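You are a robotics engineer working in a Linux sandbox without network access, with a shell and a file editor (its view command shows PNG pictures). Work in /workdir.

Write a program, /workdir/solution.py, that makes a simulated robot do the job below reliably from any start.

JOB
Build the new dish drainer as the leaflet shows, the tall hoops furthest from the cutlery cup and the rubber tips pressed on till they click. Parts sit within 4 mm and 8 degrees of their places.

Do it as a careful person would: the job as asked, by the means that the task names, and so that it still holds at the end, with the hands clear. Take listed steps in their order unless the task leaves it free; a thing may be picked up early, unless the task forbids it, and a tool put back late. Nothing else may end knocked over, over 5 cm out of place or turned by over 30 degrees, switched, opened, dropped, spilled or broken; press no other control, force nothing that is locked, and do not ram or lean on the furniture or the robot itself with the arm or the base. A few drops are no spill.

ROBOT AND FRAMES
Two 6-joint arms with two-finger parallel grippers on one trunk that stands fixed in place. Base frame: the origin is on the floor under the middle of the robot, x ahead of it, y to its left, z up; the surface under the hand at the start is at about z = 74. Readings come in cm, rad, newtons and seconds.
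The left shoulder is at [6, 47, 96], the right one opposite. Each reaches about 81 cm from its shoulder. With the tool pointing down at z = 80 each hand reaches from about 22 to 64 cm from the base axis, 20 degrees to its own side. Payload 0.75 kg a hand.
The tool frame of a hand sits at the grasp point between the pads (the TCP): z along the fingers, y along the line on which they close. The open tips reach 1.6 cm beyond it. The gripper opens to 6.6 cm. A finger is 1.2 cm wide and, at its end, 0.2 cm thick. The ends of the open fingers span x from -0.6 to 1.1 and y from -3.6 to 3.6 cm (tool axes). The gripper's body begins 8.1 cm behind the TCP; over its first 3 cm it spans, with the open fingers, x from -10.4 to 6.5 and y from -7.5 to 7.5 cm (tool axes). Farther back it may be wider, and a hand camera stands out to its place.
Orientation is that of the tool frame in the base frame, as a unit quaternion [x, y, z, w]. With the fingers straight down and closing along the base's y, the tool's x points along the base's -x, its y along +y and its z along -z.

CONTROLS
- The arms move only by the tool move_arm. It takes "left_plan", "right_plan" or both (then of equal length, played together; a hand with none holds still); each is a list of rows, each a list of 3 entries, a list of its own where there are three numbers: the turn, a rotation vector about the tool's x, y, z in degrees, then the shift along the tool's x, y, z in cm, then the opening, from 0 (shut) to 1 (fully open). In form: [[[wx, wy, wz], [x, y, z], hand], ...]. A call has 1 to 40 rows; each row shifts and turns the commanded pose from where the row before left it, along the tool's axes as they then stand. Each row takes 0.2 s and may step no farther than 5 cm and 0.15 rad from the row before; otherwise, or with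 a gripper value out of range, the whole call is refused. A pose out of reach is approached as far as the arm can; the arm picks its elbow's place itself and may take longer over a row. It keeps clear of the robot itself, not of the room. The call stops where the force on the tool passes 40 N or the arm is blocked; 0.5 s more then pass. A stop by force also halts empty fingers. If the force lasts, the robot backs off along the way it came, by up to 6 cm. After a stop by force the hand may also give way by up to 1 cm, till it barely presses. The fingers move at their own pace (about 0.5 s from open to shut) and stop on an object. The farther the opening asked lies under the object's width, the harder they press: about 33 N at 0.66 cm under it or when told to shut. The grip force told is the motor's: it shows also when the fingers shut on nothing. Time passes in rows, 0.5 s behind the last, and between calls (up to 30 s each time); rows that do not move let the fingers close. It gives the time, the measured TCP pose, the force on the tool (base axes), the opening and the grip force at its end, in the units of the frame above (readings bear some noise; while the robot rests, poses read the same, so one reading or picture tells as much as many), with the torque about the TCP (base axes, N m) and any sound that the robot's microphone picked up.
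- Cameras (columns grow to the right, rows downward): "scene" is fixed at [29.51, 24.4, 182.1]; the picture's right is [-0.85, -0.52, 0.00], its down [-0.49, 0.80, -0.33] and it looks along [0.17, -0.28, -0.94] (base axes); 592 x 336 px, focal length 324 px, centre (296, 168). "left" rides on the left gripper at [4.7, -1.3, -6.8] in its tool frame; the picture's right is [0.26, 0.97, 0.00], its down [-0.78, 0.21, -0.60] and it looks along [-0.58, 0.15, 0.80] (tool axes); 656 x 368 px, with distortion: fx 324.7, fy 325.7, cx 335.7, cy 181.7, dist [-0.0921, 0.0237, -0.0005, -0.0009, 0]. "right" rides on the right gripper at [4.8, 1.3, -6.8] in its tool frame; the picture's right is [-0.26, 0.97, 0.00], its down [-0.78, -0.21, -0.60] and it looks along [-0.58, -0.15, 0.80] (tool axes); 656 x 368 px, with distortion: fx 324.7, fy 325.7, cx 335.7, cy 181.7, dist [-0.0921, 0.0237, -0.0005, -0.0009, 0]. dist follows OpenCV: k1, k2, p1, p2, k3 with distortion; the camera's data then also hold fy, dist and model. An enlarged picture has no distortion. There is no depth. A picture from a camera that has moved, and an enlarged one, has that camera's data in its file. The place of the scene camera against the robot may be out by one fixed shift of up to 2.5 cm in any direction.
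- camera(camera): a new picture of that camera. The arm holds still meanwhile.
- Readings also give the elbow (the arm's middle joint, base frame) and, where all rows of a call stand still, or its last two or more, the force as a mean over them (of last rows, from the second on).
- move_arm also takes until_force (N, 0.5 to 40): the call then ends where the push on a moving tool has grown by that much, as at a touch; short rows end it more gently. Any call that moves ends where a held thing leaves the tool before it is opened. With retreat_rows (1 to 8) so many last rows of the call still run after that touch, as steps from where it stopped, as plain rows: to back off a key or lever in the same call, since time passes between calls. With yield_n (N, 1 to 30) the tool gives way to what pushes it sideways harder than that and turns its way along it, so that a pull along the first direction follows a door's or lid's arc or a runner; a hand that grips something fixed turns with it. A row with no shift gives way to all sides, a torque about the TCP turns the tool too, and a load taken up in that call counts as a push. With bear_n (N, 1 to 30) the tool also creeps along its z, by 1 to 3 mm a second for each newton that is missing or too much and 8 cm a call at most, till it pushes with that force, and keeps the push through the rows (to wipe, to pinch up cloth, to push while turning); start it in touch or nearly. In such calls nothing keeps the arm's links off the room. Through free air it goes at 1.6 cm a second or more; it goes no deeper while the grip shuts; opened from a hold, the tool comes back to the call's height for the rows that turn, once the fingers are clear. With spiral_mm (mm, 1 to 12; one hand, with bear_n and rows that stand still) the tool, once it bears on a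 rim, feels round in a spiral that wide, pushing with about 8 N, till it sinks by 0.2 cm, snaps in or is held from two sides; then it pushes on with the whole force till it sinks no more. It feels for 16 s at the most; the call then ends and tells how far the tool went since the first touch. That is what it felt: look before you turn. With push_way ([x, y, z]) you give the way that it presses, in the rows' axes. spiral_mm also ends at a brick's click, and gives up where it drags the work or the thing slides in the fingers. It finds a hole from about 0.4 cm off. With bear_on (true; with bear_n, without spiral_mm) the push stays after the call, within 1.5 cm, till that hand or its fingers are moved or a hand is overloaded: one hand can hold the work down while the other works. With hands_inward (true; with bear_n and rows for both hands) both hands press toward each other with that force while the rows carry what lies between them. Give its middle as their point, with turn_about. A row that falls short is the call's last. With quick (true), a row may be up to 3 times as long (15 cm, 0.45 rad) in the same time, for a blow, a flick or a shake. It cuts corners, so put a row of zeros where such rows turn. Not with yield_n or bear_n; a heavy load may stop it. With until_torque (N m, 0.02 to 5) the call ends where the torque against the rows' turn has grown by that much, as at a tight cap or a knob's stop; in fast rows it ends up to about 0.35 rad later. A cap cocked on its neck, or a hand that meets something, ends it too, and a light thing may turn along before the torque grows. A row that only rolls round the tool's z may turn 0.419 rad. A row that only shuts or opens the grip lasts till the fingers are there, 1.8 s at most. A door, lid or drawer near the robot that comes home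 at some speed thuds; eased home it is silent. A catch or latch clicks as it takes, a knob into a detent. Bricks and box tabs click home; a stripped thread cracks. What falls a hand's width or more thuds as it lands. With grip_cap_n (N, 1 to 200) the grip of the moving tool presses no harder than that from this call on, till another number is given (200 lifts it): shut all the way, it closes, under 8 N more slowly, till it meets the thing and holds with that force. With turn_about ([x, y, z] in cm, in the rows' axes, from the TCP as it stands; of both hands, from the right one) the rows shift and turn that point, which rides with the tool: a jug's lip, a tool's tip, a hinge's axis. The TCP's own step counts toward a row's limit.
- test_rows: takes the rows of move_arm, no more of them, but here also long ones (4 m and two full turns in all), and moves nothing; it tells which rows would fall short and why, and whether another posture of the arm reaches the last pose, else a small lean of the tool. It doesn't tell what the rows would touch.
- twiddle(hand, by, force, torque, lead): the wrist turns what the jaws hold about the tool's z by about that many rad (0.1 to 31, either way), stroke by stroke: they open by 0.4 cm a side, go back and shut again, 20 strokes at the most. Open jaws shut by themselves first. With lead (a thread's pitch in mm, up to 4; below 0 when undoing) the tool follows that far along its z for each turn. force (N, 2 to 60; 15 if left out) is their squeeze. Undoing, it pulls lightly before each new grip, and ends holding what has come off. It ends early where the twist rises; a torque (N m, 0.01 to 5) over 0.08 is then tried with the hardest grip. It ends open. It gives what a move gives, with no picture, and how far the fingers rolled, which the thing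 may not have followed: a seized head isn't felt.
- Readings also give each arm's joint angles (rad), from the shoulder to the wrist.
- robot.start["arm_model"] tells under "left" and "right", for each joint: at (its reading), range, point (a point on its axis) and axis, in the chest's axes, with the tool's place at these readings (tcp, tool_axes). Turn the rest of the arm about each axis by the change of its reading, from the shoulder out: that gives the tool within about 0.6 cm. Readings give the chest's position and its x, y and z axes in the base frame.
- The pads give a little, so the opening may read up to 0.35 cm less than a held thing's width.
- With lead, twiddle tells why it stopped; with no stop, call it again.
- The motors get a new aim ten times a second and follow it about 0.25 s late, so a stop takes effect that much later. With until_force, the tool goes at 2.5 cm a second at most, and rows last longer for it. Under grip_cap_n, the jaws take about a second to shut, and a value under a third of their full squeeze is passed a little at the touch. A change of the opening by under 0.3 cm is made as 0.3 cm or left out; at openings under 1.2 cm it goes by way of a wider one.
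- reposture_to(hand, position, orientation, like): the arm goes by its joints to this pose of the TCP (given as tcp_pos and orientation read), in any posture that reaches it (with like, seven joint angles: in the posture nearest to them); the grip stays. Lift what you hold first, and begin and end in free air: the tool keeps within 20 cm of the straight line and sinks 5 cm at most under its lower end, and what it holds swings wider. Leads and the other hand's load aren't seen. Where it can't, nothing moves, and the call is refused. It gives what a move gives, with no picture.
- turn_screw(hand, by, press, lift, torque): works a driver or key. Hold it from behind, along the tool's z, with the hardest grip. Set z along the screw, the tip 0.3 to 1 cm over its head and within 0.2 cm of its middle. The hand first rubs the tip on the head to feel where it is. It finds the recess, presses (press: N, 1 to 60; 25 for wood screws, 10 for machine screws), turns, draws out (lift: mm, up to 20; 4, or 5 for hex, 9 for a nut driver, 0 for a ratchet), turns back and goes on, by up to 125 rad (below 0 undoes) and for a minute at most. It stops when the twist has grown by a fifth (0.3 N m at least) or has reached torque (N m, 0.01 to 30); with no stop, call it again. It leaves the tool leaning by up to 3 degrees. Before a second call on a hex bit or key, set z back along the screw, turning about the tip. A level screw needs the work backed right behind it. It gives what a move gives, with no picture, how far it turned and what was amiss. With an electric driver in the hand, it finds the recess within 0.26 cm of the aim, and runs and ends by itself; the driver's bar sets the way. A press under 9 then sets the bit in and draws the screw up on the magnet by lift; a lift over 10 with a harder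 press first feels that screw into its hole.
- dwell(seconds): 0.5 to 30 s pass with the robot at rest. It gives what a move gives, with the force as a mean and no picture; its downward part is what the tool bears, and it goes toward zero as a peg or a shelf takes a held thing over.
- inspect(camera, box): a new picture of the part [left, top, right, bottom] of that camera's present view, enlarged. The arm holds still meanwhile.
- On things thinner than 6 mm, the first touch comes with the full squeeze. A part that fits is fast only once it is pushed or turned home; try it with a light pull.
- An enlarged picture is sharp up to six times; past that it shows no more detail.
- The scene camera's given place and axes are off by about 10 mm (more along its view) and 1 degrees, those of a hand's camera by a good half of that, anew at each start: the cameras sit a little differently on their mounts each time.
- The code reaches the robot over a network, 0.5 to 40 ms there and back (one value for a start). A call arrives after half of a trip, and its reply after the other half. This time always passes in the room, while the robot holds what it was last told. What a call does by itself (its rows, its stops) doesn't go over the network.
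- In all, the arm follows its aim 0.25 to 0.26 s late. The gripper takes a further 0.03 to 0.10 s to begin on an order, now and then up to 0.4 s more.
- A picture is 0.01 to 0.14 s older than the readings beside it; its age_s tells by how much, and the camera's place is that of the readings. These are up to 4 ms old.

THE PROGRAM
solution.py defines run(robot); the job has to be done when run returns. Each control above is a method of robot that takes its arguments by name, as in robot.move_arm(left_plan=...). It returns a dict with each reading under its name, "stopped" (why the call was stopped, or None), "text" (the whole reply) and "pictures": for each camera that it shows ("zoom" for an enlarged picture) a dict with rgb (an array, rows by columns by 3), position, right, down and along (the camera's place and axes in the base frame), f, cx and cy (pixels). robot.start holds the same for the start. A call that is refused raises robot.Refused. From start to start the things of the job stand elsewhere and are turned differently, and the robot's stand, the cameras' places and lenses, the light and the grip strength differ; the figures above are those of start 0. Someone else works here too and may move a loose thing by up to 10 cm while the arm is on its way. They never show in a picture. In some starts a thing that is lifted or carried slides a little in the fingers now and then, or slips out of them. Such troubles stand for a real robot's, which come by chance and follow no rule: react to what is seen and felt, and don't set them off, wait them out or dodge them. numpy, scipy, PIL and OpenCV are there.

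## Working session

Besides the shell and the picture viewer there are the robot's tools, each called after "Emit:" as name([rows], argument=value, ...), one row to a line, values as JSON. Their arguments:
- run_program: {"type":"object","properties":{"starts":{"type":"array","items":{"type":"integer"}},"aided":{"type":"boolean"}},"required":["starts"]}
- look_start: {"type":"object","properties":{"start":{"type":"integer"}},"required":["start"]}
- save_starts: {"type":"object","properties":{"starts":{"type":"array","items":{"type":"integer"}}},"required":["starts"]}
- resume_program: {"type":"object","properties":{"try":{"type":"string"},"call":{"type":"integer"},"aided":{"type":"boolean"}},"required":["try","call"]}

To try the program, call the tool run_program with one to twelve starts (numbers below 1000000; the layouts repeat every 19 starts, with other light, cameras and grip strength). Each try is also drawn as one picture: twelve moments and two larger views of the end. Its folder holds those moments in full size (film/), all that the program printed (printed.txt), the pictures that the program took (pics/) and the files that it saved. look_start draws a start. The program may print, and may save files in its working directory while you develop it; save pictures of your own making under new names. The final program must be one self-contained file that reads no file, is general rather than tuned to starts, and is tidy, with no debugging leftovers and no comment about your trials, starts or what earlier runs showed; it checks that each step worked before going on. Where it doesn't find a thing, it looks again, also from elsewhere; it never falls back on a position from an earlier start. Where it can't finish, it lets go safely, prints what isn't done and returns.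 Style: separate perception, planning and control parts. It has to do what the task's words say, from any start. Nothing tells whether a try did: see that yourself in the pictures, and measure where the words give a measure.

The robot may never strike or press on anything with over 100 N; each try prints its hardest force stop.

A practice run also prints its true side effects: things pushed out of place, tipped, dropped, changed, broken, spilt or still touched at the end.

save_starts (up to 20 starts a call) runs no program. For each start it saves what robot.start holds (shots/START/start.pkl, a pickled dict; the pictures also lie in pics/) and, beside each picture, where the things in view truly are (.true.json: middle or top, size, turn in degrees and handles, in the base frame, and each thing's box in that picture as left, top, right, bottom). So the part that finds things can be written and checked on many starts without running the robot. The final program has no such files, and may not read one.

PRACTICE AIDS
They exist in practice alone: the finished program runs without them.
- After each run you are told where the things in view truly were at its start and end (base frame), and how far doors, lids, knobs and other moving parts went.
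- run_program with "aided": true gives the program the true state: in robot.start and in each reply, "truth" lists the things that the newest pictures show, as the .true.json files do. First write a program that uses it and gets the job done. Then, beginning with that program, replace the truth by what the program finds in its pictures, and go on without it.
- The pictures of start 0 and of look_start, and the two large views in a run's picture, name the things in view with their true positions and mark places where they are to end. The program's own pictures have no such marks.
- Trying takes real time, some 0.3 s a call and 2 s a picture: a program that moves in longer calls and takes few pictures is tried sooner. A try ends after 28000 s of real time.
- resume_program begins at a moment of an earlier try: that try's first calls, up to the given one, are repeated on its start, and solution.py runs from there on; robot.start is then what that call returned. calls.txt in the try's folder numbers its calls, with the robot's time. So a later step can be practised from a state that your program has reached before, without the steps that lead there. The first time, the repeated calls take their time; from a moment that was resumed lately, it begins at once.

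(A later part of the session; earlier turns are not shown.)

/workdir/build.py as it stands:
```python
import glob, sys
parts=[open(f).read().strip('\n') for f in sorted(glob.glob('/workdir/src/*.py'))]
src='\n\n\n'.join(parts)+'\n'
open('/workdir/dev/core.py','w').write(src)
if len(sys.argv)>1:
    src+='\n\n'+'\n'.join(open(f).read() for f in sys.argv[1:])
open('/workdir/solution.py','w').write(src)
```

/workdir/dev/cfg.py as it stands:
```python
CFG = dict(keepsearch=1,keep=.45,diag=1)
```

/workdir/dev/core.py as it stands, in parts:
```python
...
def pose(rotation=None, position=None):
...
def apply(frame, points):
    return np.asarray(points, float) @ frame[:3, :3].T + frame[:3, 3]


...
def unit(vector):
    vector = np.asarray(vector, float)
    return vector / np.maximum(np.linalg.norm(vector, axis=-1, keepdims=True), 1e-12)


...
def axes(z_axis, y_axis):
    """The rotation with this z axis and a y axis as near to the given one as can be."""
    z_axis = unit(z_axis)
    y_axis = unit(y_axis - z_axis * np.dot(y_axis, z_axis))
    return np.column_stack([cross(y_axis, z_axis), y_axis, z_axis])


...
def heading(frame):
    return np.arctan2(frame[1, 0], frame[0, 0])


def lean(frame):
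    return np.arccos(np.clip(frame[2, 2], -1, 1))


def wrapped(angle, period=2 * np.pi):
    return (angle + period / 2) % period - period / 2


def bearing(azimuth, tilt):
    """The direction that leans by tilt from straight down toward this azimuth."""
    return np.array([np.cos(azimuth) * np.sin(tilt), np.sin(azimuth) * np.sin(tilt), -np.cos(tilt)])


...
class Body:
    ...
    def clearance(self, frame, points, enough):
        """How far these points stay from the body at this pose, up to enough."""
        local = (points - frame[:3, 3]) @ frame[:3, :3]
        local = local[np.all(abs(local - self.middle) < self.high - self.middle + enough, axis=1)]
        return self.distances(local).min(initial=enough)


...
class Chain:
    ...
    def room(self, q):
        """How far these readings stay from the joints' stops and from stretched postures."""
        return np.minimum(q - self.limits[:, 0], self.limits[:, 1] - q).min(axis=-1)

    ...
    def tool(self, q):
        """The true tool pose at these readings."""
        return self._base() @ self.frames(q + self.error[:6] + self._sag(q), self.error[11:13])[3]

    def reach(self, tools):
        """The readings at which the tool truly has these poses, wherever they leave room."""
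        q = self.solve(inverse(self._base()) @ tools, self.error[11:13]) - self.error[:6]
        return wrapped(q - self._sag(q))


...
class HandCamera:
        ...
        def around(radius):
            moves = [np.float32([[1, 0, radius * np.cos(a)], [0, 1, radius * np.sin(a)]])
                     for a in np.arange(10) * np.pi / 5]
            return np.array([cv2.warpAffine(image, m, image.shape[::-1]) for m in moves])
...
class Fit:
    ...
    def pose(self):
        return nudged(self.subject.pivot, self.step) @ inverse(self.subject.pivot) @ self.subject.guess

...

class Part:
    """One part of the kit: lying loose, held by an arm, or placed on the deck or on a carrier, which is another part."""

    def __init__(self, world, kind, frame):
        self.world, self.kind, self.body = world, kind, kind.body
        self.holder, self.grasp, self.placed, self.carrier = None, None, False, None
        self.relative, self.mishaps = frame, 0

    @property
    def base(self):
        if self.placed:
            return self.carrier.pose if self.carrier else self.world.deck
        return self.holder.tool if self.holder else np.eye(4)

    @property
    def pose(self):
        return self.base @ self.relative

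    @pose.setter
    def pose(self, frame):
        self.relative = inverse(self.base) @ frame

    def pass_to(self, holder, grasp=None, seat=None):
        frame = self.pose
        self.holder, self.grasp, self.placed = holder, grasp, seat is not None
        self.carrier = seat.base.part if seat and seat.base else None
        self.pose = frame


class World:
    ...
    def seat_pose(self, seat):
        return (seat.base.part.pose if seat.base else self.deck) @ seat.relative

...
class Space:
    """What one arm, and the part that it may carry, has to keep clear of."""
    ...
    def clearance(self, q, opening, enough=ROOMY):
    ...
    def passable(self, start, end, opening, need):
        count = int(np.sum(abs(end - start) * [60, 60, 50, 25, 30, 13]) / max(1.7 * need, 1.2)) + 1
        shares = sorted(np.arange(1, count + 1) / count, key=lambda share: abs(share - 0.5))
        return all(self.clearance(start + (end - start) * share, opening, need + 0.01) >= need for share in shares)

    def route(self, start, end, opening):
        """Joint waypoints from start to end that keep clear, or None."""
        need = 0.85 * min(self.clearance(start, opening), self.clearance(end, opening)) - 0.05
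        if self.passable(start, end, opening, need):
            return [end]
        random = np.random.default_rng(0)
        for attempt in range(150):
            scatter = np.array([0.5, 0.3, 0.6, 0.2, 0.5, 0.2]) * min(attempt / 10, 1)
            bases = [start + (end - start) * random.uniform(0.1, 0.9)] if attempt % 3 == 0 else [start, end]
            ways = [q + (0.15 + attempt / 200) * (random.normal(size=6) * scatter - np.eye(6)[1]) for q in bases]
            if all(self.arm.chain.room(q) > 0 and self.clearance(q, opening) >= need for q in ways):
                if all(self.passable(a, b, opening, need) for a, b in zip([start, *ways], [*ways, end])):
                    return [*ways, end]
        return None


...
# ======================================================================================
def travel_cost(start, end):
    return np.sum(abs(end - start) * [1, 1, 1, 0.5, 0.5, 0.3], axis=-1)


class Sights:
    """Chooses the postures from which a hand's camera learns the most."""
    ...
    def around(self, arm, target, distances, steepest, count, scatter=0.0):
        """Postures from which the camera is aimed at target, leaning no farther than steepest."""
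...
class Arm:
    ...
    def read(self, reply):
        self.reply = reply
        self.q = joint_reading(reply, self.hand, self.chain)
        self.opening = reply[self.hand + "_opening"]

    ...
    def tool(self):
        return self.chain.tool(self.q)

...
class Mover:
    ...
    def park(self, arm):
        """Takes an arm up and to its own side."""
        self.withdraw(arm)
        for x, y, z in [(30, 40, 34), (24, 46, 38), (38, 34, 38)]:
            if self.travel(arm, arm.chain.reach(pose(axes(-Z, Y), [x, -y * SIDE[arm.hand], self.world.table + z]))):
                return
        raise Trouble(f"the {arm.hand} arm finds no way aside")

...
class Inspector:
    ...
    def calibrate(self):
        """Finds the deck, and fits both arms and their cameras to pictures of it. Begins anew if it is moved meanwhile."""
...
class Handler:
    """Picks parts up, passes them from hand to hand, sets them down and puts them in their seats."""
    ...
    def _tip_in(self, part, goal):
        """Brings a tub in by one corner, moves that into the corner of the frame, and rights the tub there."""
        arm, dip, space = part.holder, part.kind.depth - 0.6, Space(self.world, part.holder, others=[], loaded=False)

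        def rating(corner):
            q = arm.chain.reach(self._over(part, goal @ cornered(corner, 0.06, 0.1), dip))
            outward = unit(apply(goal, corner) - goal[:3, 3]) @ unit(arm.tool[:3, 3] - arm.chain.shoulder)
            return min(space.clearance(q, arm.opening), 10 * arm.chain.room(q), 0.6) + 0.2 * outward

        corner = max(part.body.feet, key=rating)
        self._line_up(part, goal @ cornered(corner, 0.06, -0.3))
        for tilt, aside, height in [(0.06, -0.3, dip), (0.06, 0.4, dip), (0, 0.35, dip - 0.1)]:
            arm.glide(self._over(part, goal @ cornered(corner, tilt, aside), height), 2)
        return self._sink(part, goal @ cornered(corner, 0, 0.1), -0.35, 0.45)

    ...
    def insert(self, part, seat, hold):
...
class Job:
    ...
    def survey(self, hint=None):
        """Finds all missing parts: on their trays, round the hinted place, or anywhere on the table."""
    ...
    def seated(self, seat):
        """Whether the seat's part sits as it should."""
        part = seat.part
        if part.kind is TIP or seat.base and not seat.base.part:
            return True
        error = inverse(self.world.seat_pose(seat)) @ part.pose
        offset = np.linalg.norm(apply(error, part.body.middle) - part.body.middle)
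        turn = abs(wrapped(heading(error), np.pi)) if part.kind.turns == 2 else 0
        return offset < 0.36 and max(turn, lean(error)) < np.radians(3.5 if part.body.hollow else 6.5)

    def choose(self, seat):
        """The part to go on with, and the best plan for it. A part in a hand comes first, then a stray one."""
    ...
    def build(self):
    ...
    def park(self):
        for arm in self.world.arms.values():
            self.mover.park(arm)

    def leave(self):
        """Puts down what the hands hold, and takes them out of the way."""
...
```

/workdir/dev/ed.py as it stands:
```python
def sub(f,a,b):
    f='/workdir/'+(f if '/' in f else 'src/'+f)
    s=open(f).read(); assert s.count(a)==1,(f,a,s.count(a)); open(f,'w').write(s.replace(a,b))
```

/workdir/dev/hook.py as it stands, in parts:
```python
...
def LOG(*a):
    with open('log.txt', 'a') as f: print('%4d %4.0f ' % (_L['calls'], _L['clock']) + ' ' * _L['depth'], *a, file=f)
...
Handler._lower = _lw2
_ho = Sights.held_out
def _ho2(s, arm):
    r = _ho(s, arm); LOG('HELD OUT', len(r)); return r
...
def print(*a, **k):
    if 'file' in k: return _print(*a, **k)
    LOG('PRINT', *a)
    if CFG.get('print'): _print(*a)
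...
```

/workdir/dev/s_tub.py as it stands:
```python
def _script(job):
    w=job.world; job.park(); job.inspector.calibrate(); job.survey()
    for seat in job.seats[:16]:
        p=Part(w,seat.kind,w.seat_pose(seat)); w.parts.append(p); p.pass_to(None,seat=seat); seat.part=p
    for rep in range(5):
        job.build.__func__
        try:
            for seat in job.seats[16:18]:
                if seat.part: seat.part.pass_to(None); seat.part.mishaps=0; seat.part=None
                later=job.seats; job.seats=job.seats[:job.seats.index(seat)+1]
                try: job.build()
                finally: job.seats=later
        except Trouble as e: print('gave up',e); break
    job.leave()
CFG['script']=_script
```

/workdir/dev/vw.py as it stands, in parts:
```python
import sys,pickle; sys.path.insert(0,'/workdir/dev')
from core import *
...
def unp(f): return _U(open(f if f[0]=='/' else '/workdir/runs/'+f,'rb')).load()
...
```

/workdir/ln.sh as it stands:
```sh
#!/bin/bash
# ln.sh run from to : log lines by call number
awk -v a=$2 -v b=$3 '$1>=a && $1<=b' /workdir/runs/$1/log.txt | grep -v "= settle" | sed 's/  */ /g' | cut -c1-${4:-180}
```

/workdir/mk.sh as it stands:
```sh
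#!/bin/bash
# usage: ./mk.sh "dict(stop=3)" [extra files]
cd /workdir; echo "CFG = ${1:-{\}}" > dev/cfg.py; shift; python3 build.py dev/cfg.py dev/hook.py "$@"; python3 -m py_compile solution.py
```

```bash
cd /workdir; python3 lg.py 032 | cut -c1-200 | grep -v "^ *$" | head -120
```

```text
## 032_start29
 cali surv 0.00/0.0 0.00/0.0 0.00/0.0 0.00/0.0 0.00/0.0 0.00/0.0 0.00/0.0 0.00/0.0 0.00/0.0 0.00/0.0 0.00/0.0 0.00/0.0 0.00/0.0 0.00/0.0 0.00/0.0 0.00/0.0
16 sponge dish: pickR inseR 0.08 b4 b7
    @147 PRINT Looking again, as the sponge dish did not go in.
    reco inseR
    @157 PRINT Looking again, as the left arm finds no way aside.
    reco inseR 0.06 0.20/0.4
17 cup: pickR inseR 0.09 0.19/0.2
16 sponge dish: pickR inseR 0.06 0.09/0.3
17 cup: pickR inseR 0.09 0.32/1.1
16 sponge dish: pickR inseR 0.02 0.21/0.1
17 cup: pickR inseR 0.04 0.31/0.1
16 sponge dish: pickR (glance q0.48 031) inseR 0.09 0.28/8.8
    @519 PRINT The sponge dish does not sit right.
    pickR inseR 0.05 0.13/0.5
17 cup: pickR inseR 0.07 b4 b7
    @604 PRINT Looking again, as the cup did not go in.
    reco inseR 0.12 0.17/0.5
16 sponge dish: pickR inseR 0.07 0.40/0.8
    @694 PRINT The sponge dish does not sit right.
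    pickR inseR 0.06 0.12/1.5
17 cup: pickR inseR 0.05 0.25/0.1
 784 1407  END real 713 cpu 77 mb 384
## 032_start30
 cali surv 0.00/0.0 0.00/0.0 0.00/0.0 0.00/0.0 0.00/0.0 0.00/0.0 0.00/0.0 0.00/0.0 0.00/0.0 0.00/0.0 0.00/0.0 0.00/0.0 0.00/0.0 0.00/0.0 0.00/0.0 0.00/0.0
16 sponge dish: pickR inseR 0.03 0.76/7.0
    @160 PRINT The sponge dish does not sit right.
    pickR inseR 0.08 0.67/0.5
    @203 PRINT The sponge dish does not sit right.
    pickR inseR 0.07 b4 b7 0.57/3.8
    @263 PRINT The sponge dish does not sit right.
    drawR b3 pickR (glance q0.02 016) inseR 0.11 0.54/0.7
    @342 PRINT The sponge dish does not sit right.
    pickR inseR 0.06 0.08/0.5
17 cup: pickR inseR 0.15 b4 b7 0.78/12.4
    @442 PRINT The cup does not sit right.
    pickR inseR 0.01 0.15/0.4
16 sponge dish:
    @479 PRINT Looking again, as no way was found to bring the sponge dish to its place.
    reco
    @485 PRINT Looking again, as no way was found to bring the sponge dish to its place.
    reco
    @488 PRINT Looking again, as no way was found to bring the sponge dish to its place.
    reco
    @495 PRINT Looking again, as no way was found to bring the sponge dish to its place.
    reco
    @501 PRINT Looking again, as no way was found to bring the sponge dish to its place.
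    reco
    @508 PRINT Looking again, as no way was found to bring the sponge dish to its place.
    reco
    @516 PRINT Looking again, as no way was found to bring the sponge dish to its place.
    reco
    @522 PRINT Looking again, as no way was found to bring the sponge dish to its place.
    reco
    @526 PRINT Looking again, as no way was found to bring the sponge dish to its place.
    reco
    @530 PRINT Looking again, as no way was found to bring the sponge dish to its place.
    reco
    @537 PRINT Looking again, as no way was found to bring the sponge dish to its place.
    reco
    @543 PRINT Looking again, as no way was found to bring the sponge dish to its place.
    reco
    @547 PRINT Looking again, as no way was found to bring the sponge dish to its place.
    reco
    @551 PRINT Looking again, as no way was found to bring the sponge dish to its place.
    reco
    @557 PRINT gave up the sponge dish would not go in
 559 1068  END real 570 cpu 89 mb 372
## 032_start31
 cali surv 0.00/0.0 0.00/0.0 0.00/0.0 0.00/0.0 0.00/0.0 0.00/0.0 0.00/0.0 0.00/0.0 0.00/0.0 0.00/0.0 0.00/0.0 0.00/0.0 0.00/0.0 0.00/0.0 0.00/0.0 0.00/0.0
16 sponge dish: pickR inseR 0.05 0.10/0.8
17 cup: pickR inseR 0.02 0.24/0.2
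16 sponge dish: pickR inseR 0.06 0.18/0.6
17 cup: pickR inseR 0.02 0.27/0.2
16 sponge dish: pickR inseR 0.09 0.67/6.1
    @335 PRINT The sponge dish does not sit right.
    pickR (glance q0.33 022) inseR 0.06 0.11/1.0
17 cup: pickR inseR 0.05 0.30/0.2
16 sponge dish: pickR inseR 0.05 0.40/7.2
    @499 PRINT The sponge dish does not sit right.
    pickR inseR 0.09 0.10/0.5
17 cup: pickR inseR 0.07 0.40/0.4
    @597 PRINT The cup does not sit right.
    pickR inseR 0.04 0.29/0.1
16 sponge dish: pickR (glance q0.64 049) inseR
    @680 PRINT Looking again, as the left arm finds no way aside.
    reco inseR 0.06 0.19/0.5
17 cup: pickR inseR 0.08 0.19/0.3
 765 1368  END real 685 cpu 76 mb 383
## 032_start32
 cali surv 0.00/0.0 0.00/0.0 0.00/0.0 0.00/0.0 0.00/0.0 0.00/0.0 0.00/0.0 0.00/0.0 0.00/0.0 0.00/0.0 0.00/0.0 0.00/0.0 0.00/0.0 0.00/0.0 0.00/0.0 0.00/0.0
16 sponge dish: pickR inseR 0.10 0.11/0.2
17 cup: pickR inseR 0.03 0.22/0.1
16 sponge dish: pickR inseR 0.01 0.09/0.6
17 cup: pickR inseR 0.07 0.30/0.5
16 sponge dish:
    @296 PRINT Looking again, as no way was found to bring the sponge dish to its place.
    reco
    @300 PRINT Looking again, as no way was found to bring the sponge dish to its place.
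    reco
    @306 PRINT Looking again, as no way was found to bring the sponge dish to its place.
    reco
    @312 PRINT Looking again, as no way was found to bring the sponge dish to its place.
    reco
    @318 PRINT Looking again, as no way was found to bring the sponge dish to its place.
    reco pickR inseR 0.45 b4 b7
    @377 PRINT Looking again, as the sponge dish did not go in.
    reco inseR 0.12 0.63/4.8
    @424 PRINT The sponge dish does not sit right.
    @424 PRINT Looking again, as no way was found to bring the sponge dish to its place.
    reco
    @432 PRINT Looking again, as no way was found to bring the sponge dish to its place.
    reco
    @438 PRINT Looking again, as no way was found to bring the sponge dish to its place.
    reco
    @443 PRINT Looking again, as no way was found to bring the sponge dish to its place.
    reco
    @451 PRINT Looking again, as no way was found to bring the sponge dish to its place.
    reco
    @456 PRINT Looking again, as no way was found to bring the sponge dish to its place.
```

```bash
cd /workdir; python3 lg.py 032_start34 032_start45 | grep -v "no way was found\|^ *reco *$\|^ *$\|cali" | cut -c1-200; cat > dev/tub.py <<'EOF'
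import sys,re,glob,numpy as np
for r in sorted(sum([glob.glob('/workdir/runs/%s*'%a) for a in sys.argv[1:]],[])):
    print('##',r[-7:]); o=None
    for l in open(r+'/log.txt'):
        m=re.search(r'= (_line_up|_tip_in|at_rest) (cup|sponge dish)\[([-\d.]+) ([-\d.]+) ([-\d.]+) h(-?\d+) l([\d.]+)\] -> ?(\S*)',l)
        if '> insert' in l: g=re.search(r' ([lr]\(.*) c',l)[1]
        if '= measure' in l and 'fit' in l: f=re.search(r'q[\d.]+',l)[0]+' '+re.search(r' d[\d.]+',l)[0]
        if 'CORNER' in l: g+=l[l.index('CORNER')+6:].rstrip()
        if m and m[1]=='_line_up': p0=np.array(list(map(float,m.groups()[2:5])))
        if m and m[1]=='_tip_in':
            o='%s %s %-24s %s %5.2f %5.2f %5.2f %s'%(l[:4],m[2][:3],g,f,*(np.array(list(map(float,m.groups()[2:5])))-p0),m[8][0])
            if m[8]=='False': print(o); o=None
        if o and 'SEATED' in l:
            t=re.sub(' +',' ',l[l.index('['):].strip())
            if float(t.split('lean ')[1].split()[0])>2 or '-a' in sys.argv: print(o,t)
            o=None
EOF
python3 dev/tub.py 032
```

```text
## 032_start34
16 sponge dish: pickR inseR 0.05 0.74/6.9
    @171 PRINT The sponge dish does not sit right.
    pickR inseR 0.07 0.34/0.7
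17 cup: pickR inseR 0.04 0.25/0.3
16 sponge dish:
    @343 PRINT gave up the sponge dish would not go in
 346  736  END real 388 cpu 72 mb 372
## 032_start45
16 sponge dish: pickR inseR 0.09 0.46/0.5
    @181 PRINT The sponge dish does not sit right.
    pickR inseR 0.36 0.09/0.5
17 cup: pickR inseR 0.16 0.13/0.5
16 sponge dish:
    @366 PRINT gave up the sponge dish would not go in
 368  742  END real 402 cpu 77 mb 383
## start29
 146 spo r(-1.9,2.5,2.5 p0 l0     q0.74  d0.060  0.42 -0.22 -1.13 F
 507 spo r(-1.8,2.6,2.3 p0 l0     q0.69  d0.065  0.25 -0.14 -1.70 T [0.24 0.01 0.15] lean 8.8 turn -0.2
 603 cup r(0.0,0.0,6.8 p0 l0      q0.69  d0.066  0.56  0.57 -1.17 F
## start30
 153 spo r(3.3,-1.1,2.6 p30 l0    q0.64  d0.055  0.85 -0.43 -1.56 T [ 0.65 -0.01 0.39] lean 7.0 turn -0.7
 254 spo r(3.3,-1.2,2.6 p25 l0    q0.87  d0.049  0.29 -0.41 -1.32 T [-0.01 -0.22 0.53] lean 3.8 turn 0.6
 435 cup r(-0.0,-0.0,6.9 p0 l0    q0.69  d0.056  0.27  0.50 -1.42 T [ 0.06 -0.44 0.64] lean 12.4 turn 0.7
## start31
 323 spo r(-1.7,2.7,2.5 p4 l0     q0.81  d0.048  0.82 -0.33 -1.22 T [ 0.5 -0.04 0.44] lean 6.1 turn 0.3
 488 spo r(-1.9,2.6,2.5 p0 l0     q0.68  d0.063  0.30 -0.08 -1.25 T [0.07 0.15 0.36] lean 7.2 turn 0.1
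## start32
 376 spo r(-1.8,2.5,2.7 p10 l0    q0.89  d0.069  0.30 -0.56 -1.76 F
 413 spo r(-1.9,2.5,2.9 p11 l0    q0.68  d0.067  0.61 -0.35 -1.27 T [0.35 0.06 0.52] lean 4.8 turn -0.4
## start34
 162 spo r(3.4,0.1,2.5 p15 l0     q0.90  d0.062  0.85 -0.42 -1.42 T [0.67 0.02 0.32] lean 6.9 turn 0.1
## start45
```

```bash
cd /workdir; cp dev/core.py /tmp/core_old.py; cat > /tmp/e5.py <<'EOF'
import sys; sys.path.insert(0,'/workdir/dev')
from ed import sub
s=open('/workdir/src/50_world.py').read()
s=s[:s.index('    def route(')]+'''    def _shortened(self, path, opening, need):
        """The waypoints after the first, without those that can be skipped."""
        k = next(k for k in range(len(path) - 1, 0, -1) if k == 1 or self.passable(path[0], path[k], opening, need))
        return [path[k]] + (self._shortened(path[k:], opening, need) if k + 1 < len(path) else [])

    def route(self, start, end, opening):
        """Joint waypoints from start to end that keep clear, or None. Ways are grown from both ends till they meet."""
        need = 0.85 * min(self.clearance(start, opening), self.clearance(end, opening)) - 0.05
        if self.passable(start, end, opening, need):
            return [end]
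        random, trees = np.random.default_rng(0), ([[start]], [[end]])
        for attempt in range(500):
            own, other = trees[attempt % 2], trees[1 - attempt % 2]
            branch = own[random.integers(len(own))]
            scatter = random.normal(size=6) * [0.2, 0.15, 0.25, 0.15, 0.25, 0.2] * min(attempt / 20, 1)
            q = branch[-1] + scatter + random.uniform(0, 0.3) * (other[0][0] - branch[-1]) - random.uniform(0, 0.25) * np.eye(6)[1]
            if self.arm.chain.room(q) > 0 and self.clearance(q, opening) >= need and self.passable(branch[-1], q, opening, need):
                own.append([*branch, q])
                nearest = min(other, key=lambda twig: travel_cost(q, twig[-1]))
                if self.passable(q, nearest[-1], opening, need):
                    path = own[-1] + nearest[::-1]
                    return self._shortened(path[::-1] if attempt % 2 else path, opening, need)
        return None
'''
s=s.replace('''class Part:''','''def travel_cost(start, end):
    return np.sum(abs(end - start) * [1, 1, 1, 0.5, 0.5, 0.3], axis=-1)


class Part:''')
open('/workdir/src/50_world.py','w').write(s)
sub('52_sights.py','''def travel_cost(start, end):
    return np.sum(abs(end - start) * [1, 1, 1, 0.5, 0.5, 0.3], axis=-1)


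''','')
sub('76_handler.py','''            outward = unit(apply(goal, corner) - goal[:3, 3]) @ unit(arm.tool[:3, 3] - arm.chain.shoulder)
            return min(space.clearance(q, arm.opening), 10 * arm.chain.room(q), 0.6) + 0.2 * outward
''','''            way = unit(apply(goal, corner) - goal[:3, 3])
            firmness = way @ (0.3 * (arm.tool - part.pose)[:3, 3] + 0.2 * unit(arm.tool[:3, 3] - arm.chain.shoulder))
            return min(space.clearance(q, arm.opening), 10 * arm.chain.room(q), 0.6) + firmness
''')
sub('76_handler.py','''        """Brings a tub in by one corner, moves that into the corner of the frame, and rights the tub there."""''',
'''        """Brings a tub in by a firmly held corner, moves that into the corner of the frame, and rights the tub there."""''')
sub('76_handler.py','[(0.06, -0.3, dip), (0.06, 0.4, dip), (0, 0.35, dip - 0.1)]','[(0.06, -0.3, dip), (0.06, 0.3, dip), (0, 0.25, dip - 0.1)]')
sub('90_job.py','''        offset = np.linalg.norm(apply(error, part.body.middle) - part.body.middle)
        turn = abs(wrapped(heading(error), np.pi)) if part.kind.turns == 2 else 0
        return offset < 0.36 and max(turn, lean(error)) < np.radians(3.5 if part.body.hollow else 6.5)
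''','''        turn = abs(wrapped(heading(error), np.pi)) if part.kind.turns == 2 else 0
        steepest = 0.05 if part.body.hollow else min(0.39 / part.body.middle[2], 0.115)
        return np.hypot(*error[:2, 3]) < 0.55 and abs(error[2, 3]) < 0.34 and turn < 0.1 and lean(error) < steepest
''')
sub('dev/hook.py',"_ho = Sights.held_out\n","""_ti = Handler._line_up
def _ti2(s, part, goal):
    if part.body.hollow: LOG('CORNER', np.sign(goal[:2, 2]).astype(int))
    return _ti(s, part, goal)
Handler._line_up = _ti2
_ho = Sights.held_out
""")
EOF
python3 /tmp/e5.py; ./mk.sh "dict(keepsearch=1,keep=.45,diag=1)" dev/s_tub.py; cd dev; sed -n 1,25p dbg2.py; grep -n "class _U" -A4 vw.py; ls ../runs/031_start19/state
```

```text
from sim import *
import re
for n in map(int,sys.argv[1:]):
    o=play(n,False)
    print(n,' '.join(''.join(c[0] for c in re.findall('pass|rest|FAIL',t))+(re.findall(r'\[([\d.]+)\]',t) or ['-'])[0] for t in o),'| dish',o[16][o[16].find(' in '):],flush=True)
43:class _U(pickle.Unpickler):
44-    def persistent_load(s,k): return None if k=='robot' else eval(k,vars(core))
45-def unp(f): return _U(open(f if f[0]=='/' else '/workdir/runs/'+f,'rb')).load()
46-def why(space,q,opening):
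47-    """which term limits the clearance"""
00_413.pkl
01_451.pkl
02_512.pkl
03_553.pkl
04_593.pkl
05_642.pkl
06_681.pkl
07_730.pkl
08_787.pkl
09_844.pkl
10_904.pkl
11_955.pkl
12_994.pkl
13_1036.pkl
14_1077.pkl
15_1135.pkl
16_1187.pkl
17_1267.pkl
18_1306.pkl
```

```bash
cd /workdir/dev; cat > rt.py <<'EOF'
from vw import *
import time,re
src=open('/tmp/core_old.py').read(); src=src[src.index('    def route('):]; src=src[:src.index('        return None\n')+20]
ns=dict(vars(core)); exec('class O:\n'+src,ns); old=ns['O'].route
job=unp('031_start19/state/16_1187.pkl'); w=job.world; L,R=w.arms['left'],w.arms['right']; S=job.inspector.sights
rnd=np.random.default_rng(1); res=[]
for k in range(60):
    t=apply(w.deck,[rnd.uniform(-12,14),rnd.uniform(-8,8),10])
    L.q=L.chain.reach(pose(axes(-Z,Y),[30,40,108])); R.q=R.chain.reach(pose(axes(bearing(rnd.uniform(0,2),rnd.uniform(0,.5)),rnd.normal(size=3)),t+[0,0,6]))
    qs=list(itertools.islice(S.around(L,t,(16,28),1.3,30),2))
    if len(qs)<2 or R.chain.room(R.q)<0: continue
    sp=Space(w,L); row=[]
    for a,b in ((qs[0],L.q),(qs[0],qs[1])):
        for f in (old,Space.route):
            t0=time.time(); p=f(sp,a,b,6.6); row+=[np.nan if p is None else sum(travel_cost(x,y) for x,y in zip([a,*p],p)),time.time()-t0]
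    res.append(row)
res=np.array(res); print(len(res),'fails',np.isnan(res[:,::2]).sum(0),'cost',np.nanmean(res[~np.isnan(res).any(1)][:,::2],0),'time',res[:,1::2].mean(0),res[:,1::2].max(0))
EOF
python3 rt.py; ../ln.sh 032_start29 147 160 150;  ../ln.sh 031_start19 435 452 150
```

```text
46 fails [2 0 1 0] cost [3.5  3.48 2.58 2.47] time [0.03 0.03 0.04 0.03] [0.28 0.35 0.71 0.18]
 147 316 X insert the sponge dish did not go in 
 147 316 PRINT Looking again, as the sponge dish did not go in.
 147 316 > recover sponge dish[47.93 -16.05 78.35 h177 l0.1] False
 149 319 = choose seat sponge dish -> sponge dish[47.97 -15.99 84.35 h178 l0.2] plan 1.6 r(-2.0,2.5,2.6 p1 l0 c0.0) insert r(-2.0,2.5,2.6 p1 l0 c0.5) 
 149 319 > insert sponge dish[47.97 -15.99 84.35 h178 l0.2] seat sponge dish r(-2.0,2.5,2.6 p1 l0 c0.5)
 152 324 = measure left 0.80 1 -> fit q1.00 n68 v1 d0.040 step [-0. 0. 0.1] [ 0.02 0.05 -0. ] 004_measure
 152 324 = deck left -> 0.08 
 157 333 = measure left -> fit q0.83 n168 v2 d0.058 step [ 0.2 1.7 -0.3] [ 0.07 0.04 -0.01] 005_measure
 157 333 = in_hand sponge dish[47.90 -16.25 81.10 h178 l1.6] -> 
 157 333 X park the left arm finds no way aside 
 157 333 X insert the left arm finds no way aside 
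 157 333 PRINT Looking again, as the left arm finds no way aside.
 157 333 > recover sponge dish[47.90 -16.25 81.10 h178 l1.6] False
 159 337 = choose seat sponge dish -> sponge dish[47.75 -16.29 84.70 h178 l1.5] plan 1.8 r(-1.9,2.5,2.6 p3 l0 c0.0) insert r(-1.9,2.5,2.6 p3 l0 c0.7) 
 159 337 > insert sponge dish[47.75 -16.29 84.70 h178 l1.5] seat sponge dish r(-1.9,2.5,2.6 p3 l0 c0.7)
 160 342 = park left -> 
 441 966 = _line_up handle[47.42 6.34 77.31 h4 l0.2] -> 0.06 
 443 968 = _lower handle[47.53 6.08 75.65 h4 l0.8] -> True 
 451 980 = measure right -> fit q0.88 n213 v2 d0.052 step [3. 0.2 0. ] [ 0.06 -0.03 0.13] 032_measure
 451 980 = at_rest handle[47.44 6.34 75.52 h4 l3.0] -> 
 451 980 SEATED handle [ 0.08 -0.18 0.12] lean 3.0 turn 0.0
 451 980 ==== seat 1 handle real 471
 451 980 = choose seat handle -> handle[52.84 15.85 74.48 h178 l0.6] plan 2.2 l(2.9,-0.0,5.1 p61 l14 c0.2) pass r(-1.5,0.0,5.0 p14 l0 c0.0) 
 451 980 > pick handle[52.84 15.85 74.48 h178 l0.6] l(2.9,-0.0,5.1 p61 l14 c0.2)
 451 980 X park the right arm finds no way aside 
 451 980 X pick the right arm finds no way aside 
 451 980 PRINT Looking again, as the right arm finds no way aside.
 451 980 > recover handle[52.84 15.85 74.48 h178 l0.6] False
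```

```bash
cd /workdir; cat > dev/s_tub.py <<'EOF'
def _script(job):
    w=job.world; job.park(); job.inspector.calibrate(); job.survey()
    for seat in job.seats[:16]:
        p=Part(w,seat.kind,w.seat_pose(seat)); w.parts.append(p); p.pass_to(None,seat=seat); seat.part=p
    every=job.seats
    try:
        for k in [16]*7+[17]*4:
            seat=every[k]; job.seats=every[:k+1]
            if seat.part: seat.part.pass_to(None); seat.part.mishaps=0; seat.part=None
            job.build()
    except Trouble as e: print('gave up',e)
    job.leave()
CFG['script']=_script
EOF
./mk.sh "dict(keepsearch=1,keep=.45,diag=1)" dev/s_tub.py
```

```text
(no output)
```

Emit:
run_program(starts=[48,49,50,53])

```text
start 48: the program ran to its end; ended at 1091 s after 632 calls; force stops 0; side effects: none; picture: runs/033_start48/film.png
truly, at the start (base frame, cm): drainer deck middle [41.9, -4.9, 75.5], turned -92.0 degrees; tall plate hoop middle [49.8, 39.1, 79.3], turned -93.0 degrees; tall plate hoop middle [34.1, 31.2, 79.3], turned -93.0 degrees; tall plate hoop middle [49.5, 30.5, 79.3], turned -93.0 degrees; tall plate hoop middle [34.4, 39.8, 79.3], turned -93.0 degrees; low saucer hoop middle [49.6, 34.8, 77.6], turned -93.0 degrees; low saucer hoop middle [33.9, 26.9, 77.6], turned -93.0 degrees; low saucer hoop middle [49.3, 26.2, 77.6], turned -93.0 degrees; low saucer hoop middle [34.3, 35.5, 77.6], turned -93.0 degrees; beech drainer handle middle [49.1, 21.9, 77.4], turned -93.0 degrees; beech drainer handle middle [33.7, 22.6, 77.4], turned -93.0 degrees; beech glass post middle [52.1, -28.8, 80.4], turned -90.0 degrees; beech glass post middle [52.1, -34.3, 80.4], turned -90.0 degrees; beech glass post middle [52.1, -39.8, 80.4],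 turned -90.0 degrees; black cutlery cup middle [39.8, -30.8, 78.4], turned -90.0 degrees; teal cutlery divider middle [45.3, -42.8, 79.3], turned -90.0 degrees
truly, at the end (base frame, cm): drainer deck middle [42.0, -4.7, 75.5], turned -92.0 degrees; tall plate hoop middle [49.8, 39.1, 79.3], turned -93.0 degrees; tall plate hoop middle [34.1, 31.2, 79.3], turned -93.0 degrees; tall plate hoop middle [49.5, 30.5, 79.3], turned -93.0 degrees; tall plate hoop middle [34.4, 39.8, 79.3], turned -93.0 degrees; low saucer hoop middle [49.6, 34.8, 77.6], turned -93.0 degrees; low saucer hoop middle [33.9, 26.9, 77.6], turned -93.0 degrees; low saucer hoop middle [49.3, 26.2, 77.6], turned -93.0 degrees; low saucer hoop middle [34.3, 35.5, 77.6], turned -93.0 degrees; beech drainer handle middle [49.1, 21.9, 77.4], turned -93.0 degrees; beech drainer handle middle [33.7, 22.6, 77.4], turned -93.0 degrees; beech glass post middle [52.1, -28.8, 80.4], turned -90.0 degrees; beech glass post middle [52.1, -34.3, 80.4], turned -90.0 degrees; beech glass post middle [52.1, -39.8, 80.4], turned -90.0 degrees; black cutlery cup middle [37.3, -15.5, 79.4], turned -92.0 degrees; teal cutlery divider middle [45.3, -42.8, 79.3], turned -90.0 degrees

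start 49: the program ran to its end; ended at 1782 s after 1031 calls; force stops 0; side effects: none; picture: runs/033_start49/film.png
truly, at the start (base frame, cm): drainer deck middle [52.3, 0.6, 75.5], turned -87.0 degrees; tall plate hoop middle [55.4, 41.3, 79.3], turned -89.0 degrees; tall plate hoop middle [40.1, 32.5, 79.3], turned -89.0 degrees; tall plate hoop middle [55.5, 32.7, 79.3], turned -89.0 degrees; tall plate hoop middle [40.0, 41.1, 79.3], turned -89.0 degrees; low saucer hoop middle [55.5, 37.0, 77.6], turned -89.0 degrees; low saucer hoop middle [40.2, 28.2, 77.6], turned -89.0 degrees; low saucer hoop middle [55.6, 28.4, 77.6], turned -89.0 degrees; low saucer hoop middle [40.1, 36.8, 77.6], turned -89.0 degrees; beech drainer handle middle [55.6, 24.1, 77.4], turned -89.0 degrees; beech drainer handle middle [40.2, 23.9, 77.4], turned -89.0 degrees; beech glass post middle [60.7, -23.4, 80.4], turned -90.0 degrees; beech glass post middle [60.7, -28.9, 80.4], turned -90.0 degrees; beech glass post middle [60.7, -34.4, 80.4], turned -90.0 degrees; black cutlery cup middle [48.4, -25.4, 78.4], turned -90.0 degrees; teal cutlery divider middle [53.9, -37.4, 79.3], turned -90.0 degrees
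truly, at the end (base frame, cm): drainer deck middle [52.4, 0.8, 75.5], turned -87.0 degrees; tall plate hoop middle [55.4, 41.3, 79.3], turned -89.0 degrees; tall plate hoop middle [40.1, 32.5, 79.3], turned -89.0 degrees; tall plate hoop middle [55.5, 32.7, 79.3], turned -89.0 degrees; tall plate hoop middle [40.0, 41.1, 79.3], turned -89.0 degrees; low saucer hoop middle [55.5, 37.0, 77.6], turned -89.0 degrees; low saucer hoop middle [40.2, 28.2, 77.6], turned -89.0 degrees; low saucer hoop middle [55.6, 28.4, 77.6], turned -89.0 degrees; low saucer hoop middle [40.1, 36.8, 77.6], turned -89.0 degrees; beech drainer handle middle [55.6, 24.1, 77.4], turned -89.0 degrees; beech drainer handle middle [40.2, 23.9, 77.4], turned -89.0 degrees; beech glass post middle [60.7, -23.4, 80.4], turned -90.0 degrees; beech glass post middle [60.7, -28.9, 80.4], turned -90.0 degrees; beech glass post middle [60.7, -34.4, 80.4], turned -90.0 degrees; black cutlery cup middle [48.5, -10.3, 79.4], turned -87.0 degrees; teal cutlery divider middle [53.9, -37.4, 79.3], turned -90.0 degrees

start 50: the program ran to its end; ended at 1358 s after 745 calls; force stops 0; side effects: none; picture: runs/033_start50/film.png
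truly, at the start (base frame, cm): drainer deck middle [47.0, -4.0, 75.5], turned -91.0 degrees; tall plate hoop middle [52.1, 39.4, 79.3], turned -95.0 degrees; tall plate hoop middle [36.0, 32.2, 79.3], turned -95.0 degrees; tall plate hoop middle [51.3, 30.8, 79.3], turned -95.0 degrees; tall plate hoop middle [36.8, 40.8, 79.3], turned -95.0 degrees; low saucer hoop middle [51.7, 35.1, 77.6], turned -95.0 degrees; low saucer hoop middle [35.6, 28.0, 77.6], turned -95.0 degrees; low saucer hoop middle [50.9, 26.6, 77.6], turned -95.0 degrees; low saucer hoop middle [36.4, 36.5, 77.6], turned -95.0 degrees; beech drainer handle middle [50.5, 22.3, 77.4], turned -95.0 degrees; beech drainer handle middle [35.2, 23.7, 77.4], turned -95.0 degrees; beech glass post middle [59.1, -29.7, 80.4], turned -95.0 degrees; beech glass post middle [58.7, -35.2, 80.4], turned -95.0 degrees; beech glass post middle [58.2, -40.6, 80.4], turned -95.0 degrees; black cutlery cup middle [46.7, -30.7, 78.4], turned -95.0 degrees; teal cutlery divider middle [51.2, -43.1, 79.3], turned -95.0 degrees
truly, at the end (base frame, cm): drainer deck middle [47.1, -3.9, 75.5], turned -91.0 degrees; tall plate hoop middle [52.1, 39.4, 79.3], turned -95.0 degrees; tall plate hoop middle [36.0, 32.2, 79.3], turned -95.0 degrees; tall plate hoop middle [51.3, 30.8, 79.3], turned -95.0 degrees; tall plate hoop middle [36.8, 40.8, 79.3], turned -95.0 degrees; low saucer hoop middle [51.7, 35.1, 77.6], turned -95.0 degrees; low saucer hoop middle [35.6, 28.0, 77.6], turned -95.0 degrees; low saucer hoop middle [50.9, 26.6, 77.6], turned -95.0 degrees; low saucer hoop middle [36.4, 36.5, 77.6], turned -95.0 degrees; beech drainer handle middle [50.5, 22.3, 77.4], turned -95.0 degrees; beech drainer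 handle middle [35.2, 23.7, 77.4], turned -95.0 degrees; beech glass post middle [59.1, -29.7, 80.4], turned -95.0 degrees; beech glass post middle [58.7, -35.2, 80.4], turned -95.0 degrees; beech glass post middle [58.2, -40.6, 80.4], turned -95.0 degrees; black cutlery cup middle [42.4, -14.8, 79.4], turned 89.0 degrees; teal cutlery divider middle [51.2, -43.1, 79.3], turned -95.0 degrees

start 53: the program ran to its end; ended at 1597 s after 893 calls; force stops 0; side effects: none; picture: runs/033_start53/film.png
truly, at the start (base frame, cm): drainer deck middle [56.6, 1.1, 75.5], turned -91.0 degrees; tall plate hoop middle [61.2, 42.0, 79.3], turned -88.0 degrees; tall plate hoop middle [46.2, 32.8, 79.3], turned -88.0 degrees; tall plate hoop middle [61.6, 33.4, 79.3], turned -88.0 degrees; tall plate hoop middle [45.8, 41.4, 79.3], turned -88.0 degrees; low saucer hoop middle [61.4, 37.7, 77.6], turned -88.0 degrees; low saucer hoop middle [46.3, 28.5, 77.6], turned -88.0 degrees; low saucer hoop middle [61.7, 29.1, 77.6], turned -88.0 degrees; low saucer hoop middle [46.0, 37.1, 77.6], turned -88.0 degrees; beech drainer handle middle [61.9, 24.8, 77.4], turned -88.0 degrees; beech drainer handle middle [46.5, 24.2, 77.4], turned -88.0 degrees; beech glass post middle [69.0, -25.2, 80.4], turned -96.0 degrees; beech glass post middle [68.4, -30.7, 80.4], turned -96.0 degrees; beech glass post middle [67.9, -36.2, 80.4], turned -96.0 degrees; black cutlery cup middle [56.6, -25.9, 78.4], turned -96.0 degrees; teal cutlery divider middle [60.8, -38.4, 79.3], turned -96.0 degrees
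truly, at the end (base frame, cm): drainer deck middle [53.9, 0.3, 75.5], turned -95.0 degrees; tall plate hoop middle [61.2, 42.0, 79.3], turned -88.0 degrees; tall plate hoop middle [46.2, 32.8, 79.3], turned -88.0 degrees; tall plate hoop middle [61.6, 33.4, 79.3], turned -88.0 degrees; tall plate hoop middle [45.8, 41.4, 79.3], turned -88.0 degrees; low saucer hoop middle [61.4, 37.7, 77.6], turned -88.0 degrees; low saucer hoop middle [46.3, 28.5, 77.6], turned -88.0 degrees; low saucer hoop middle [61.7, 29.1, 77.6], turned -88.0 degrees; low saucer hoop middle [46.0, 37.1, 77.6], turned -88.0 degrees; beech drainer handle middle [61.9, 24.8, 77.4], turned -88.0 degrees; beech drainer handle middle [46.5, 24.2, 77.4], turned -88.0 degrees; beech glass post middle [69.0, -25.2, 80.4], turned -96.0 degrees; beech glass post middle [68.4, -30.7, 80.4], turned -96.0 degrees; beech glass post middle [67.9, -36.2, 80.4], turned -96.0 degrees; black cutlery cup middle [48.4, -10.2, 79.4], turned 84.0 degrees; teal cutlery divider middle [60.8, -38.4, 79.3], turned -96.0 degrees
```

```bash
cd /workdir; ls; ls runs | tail -8
```

```text
__pycache__
build.py
dev
lg.py
ln.sh
mk.sh
mont.py
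pics
runs
sh.py
shots
solution.py
src
start0
tile.py
view
032_start31
032_start32
032_start34
032_start45
033_start48
033_start49
033_start50
033_start53
```

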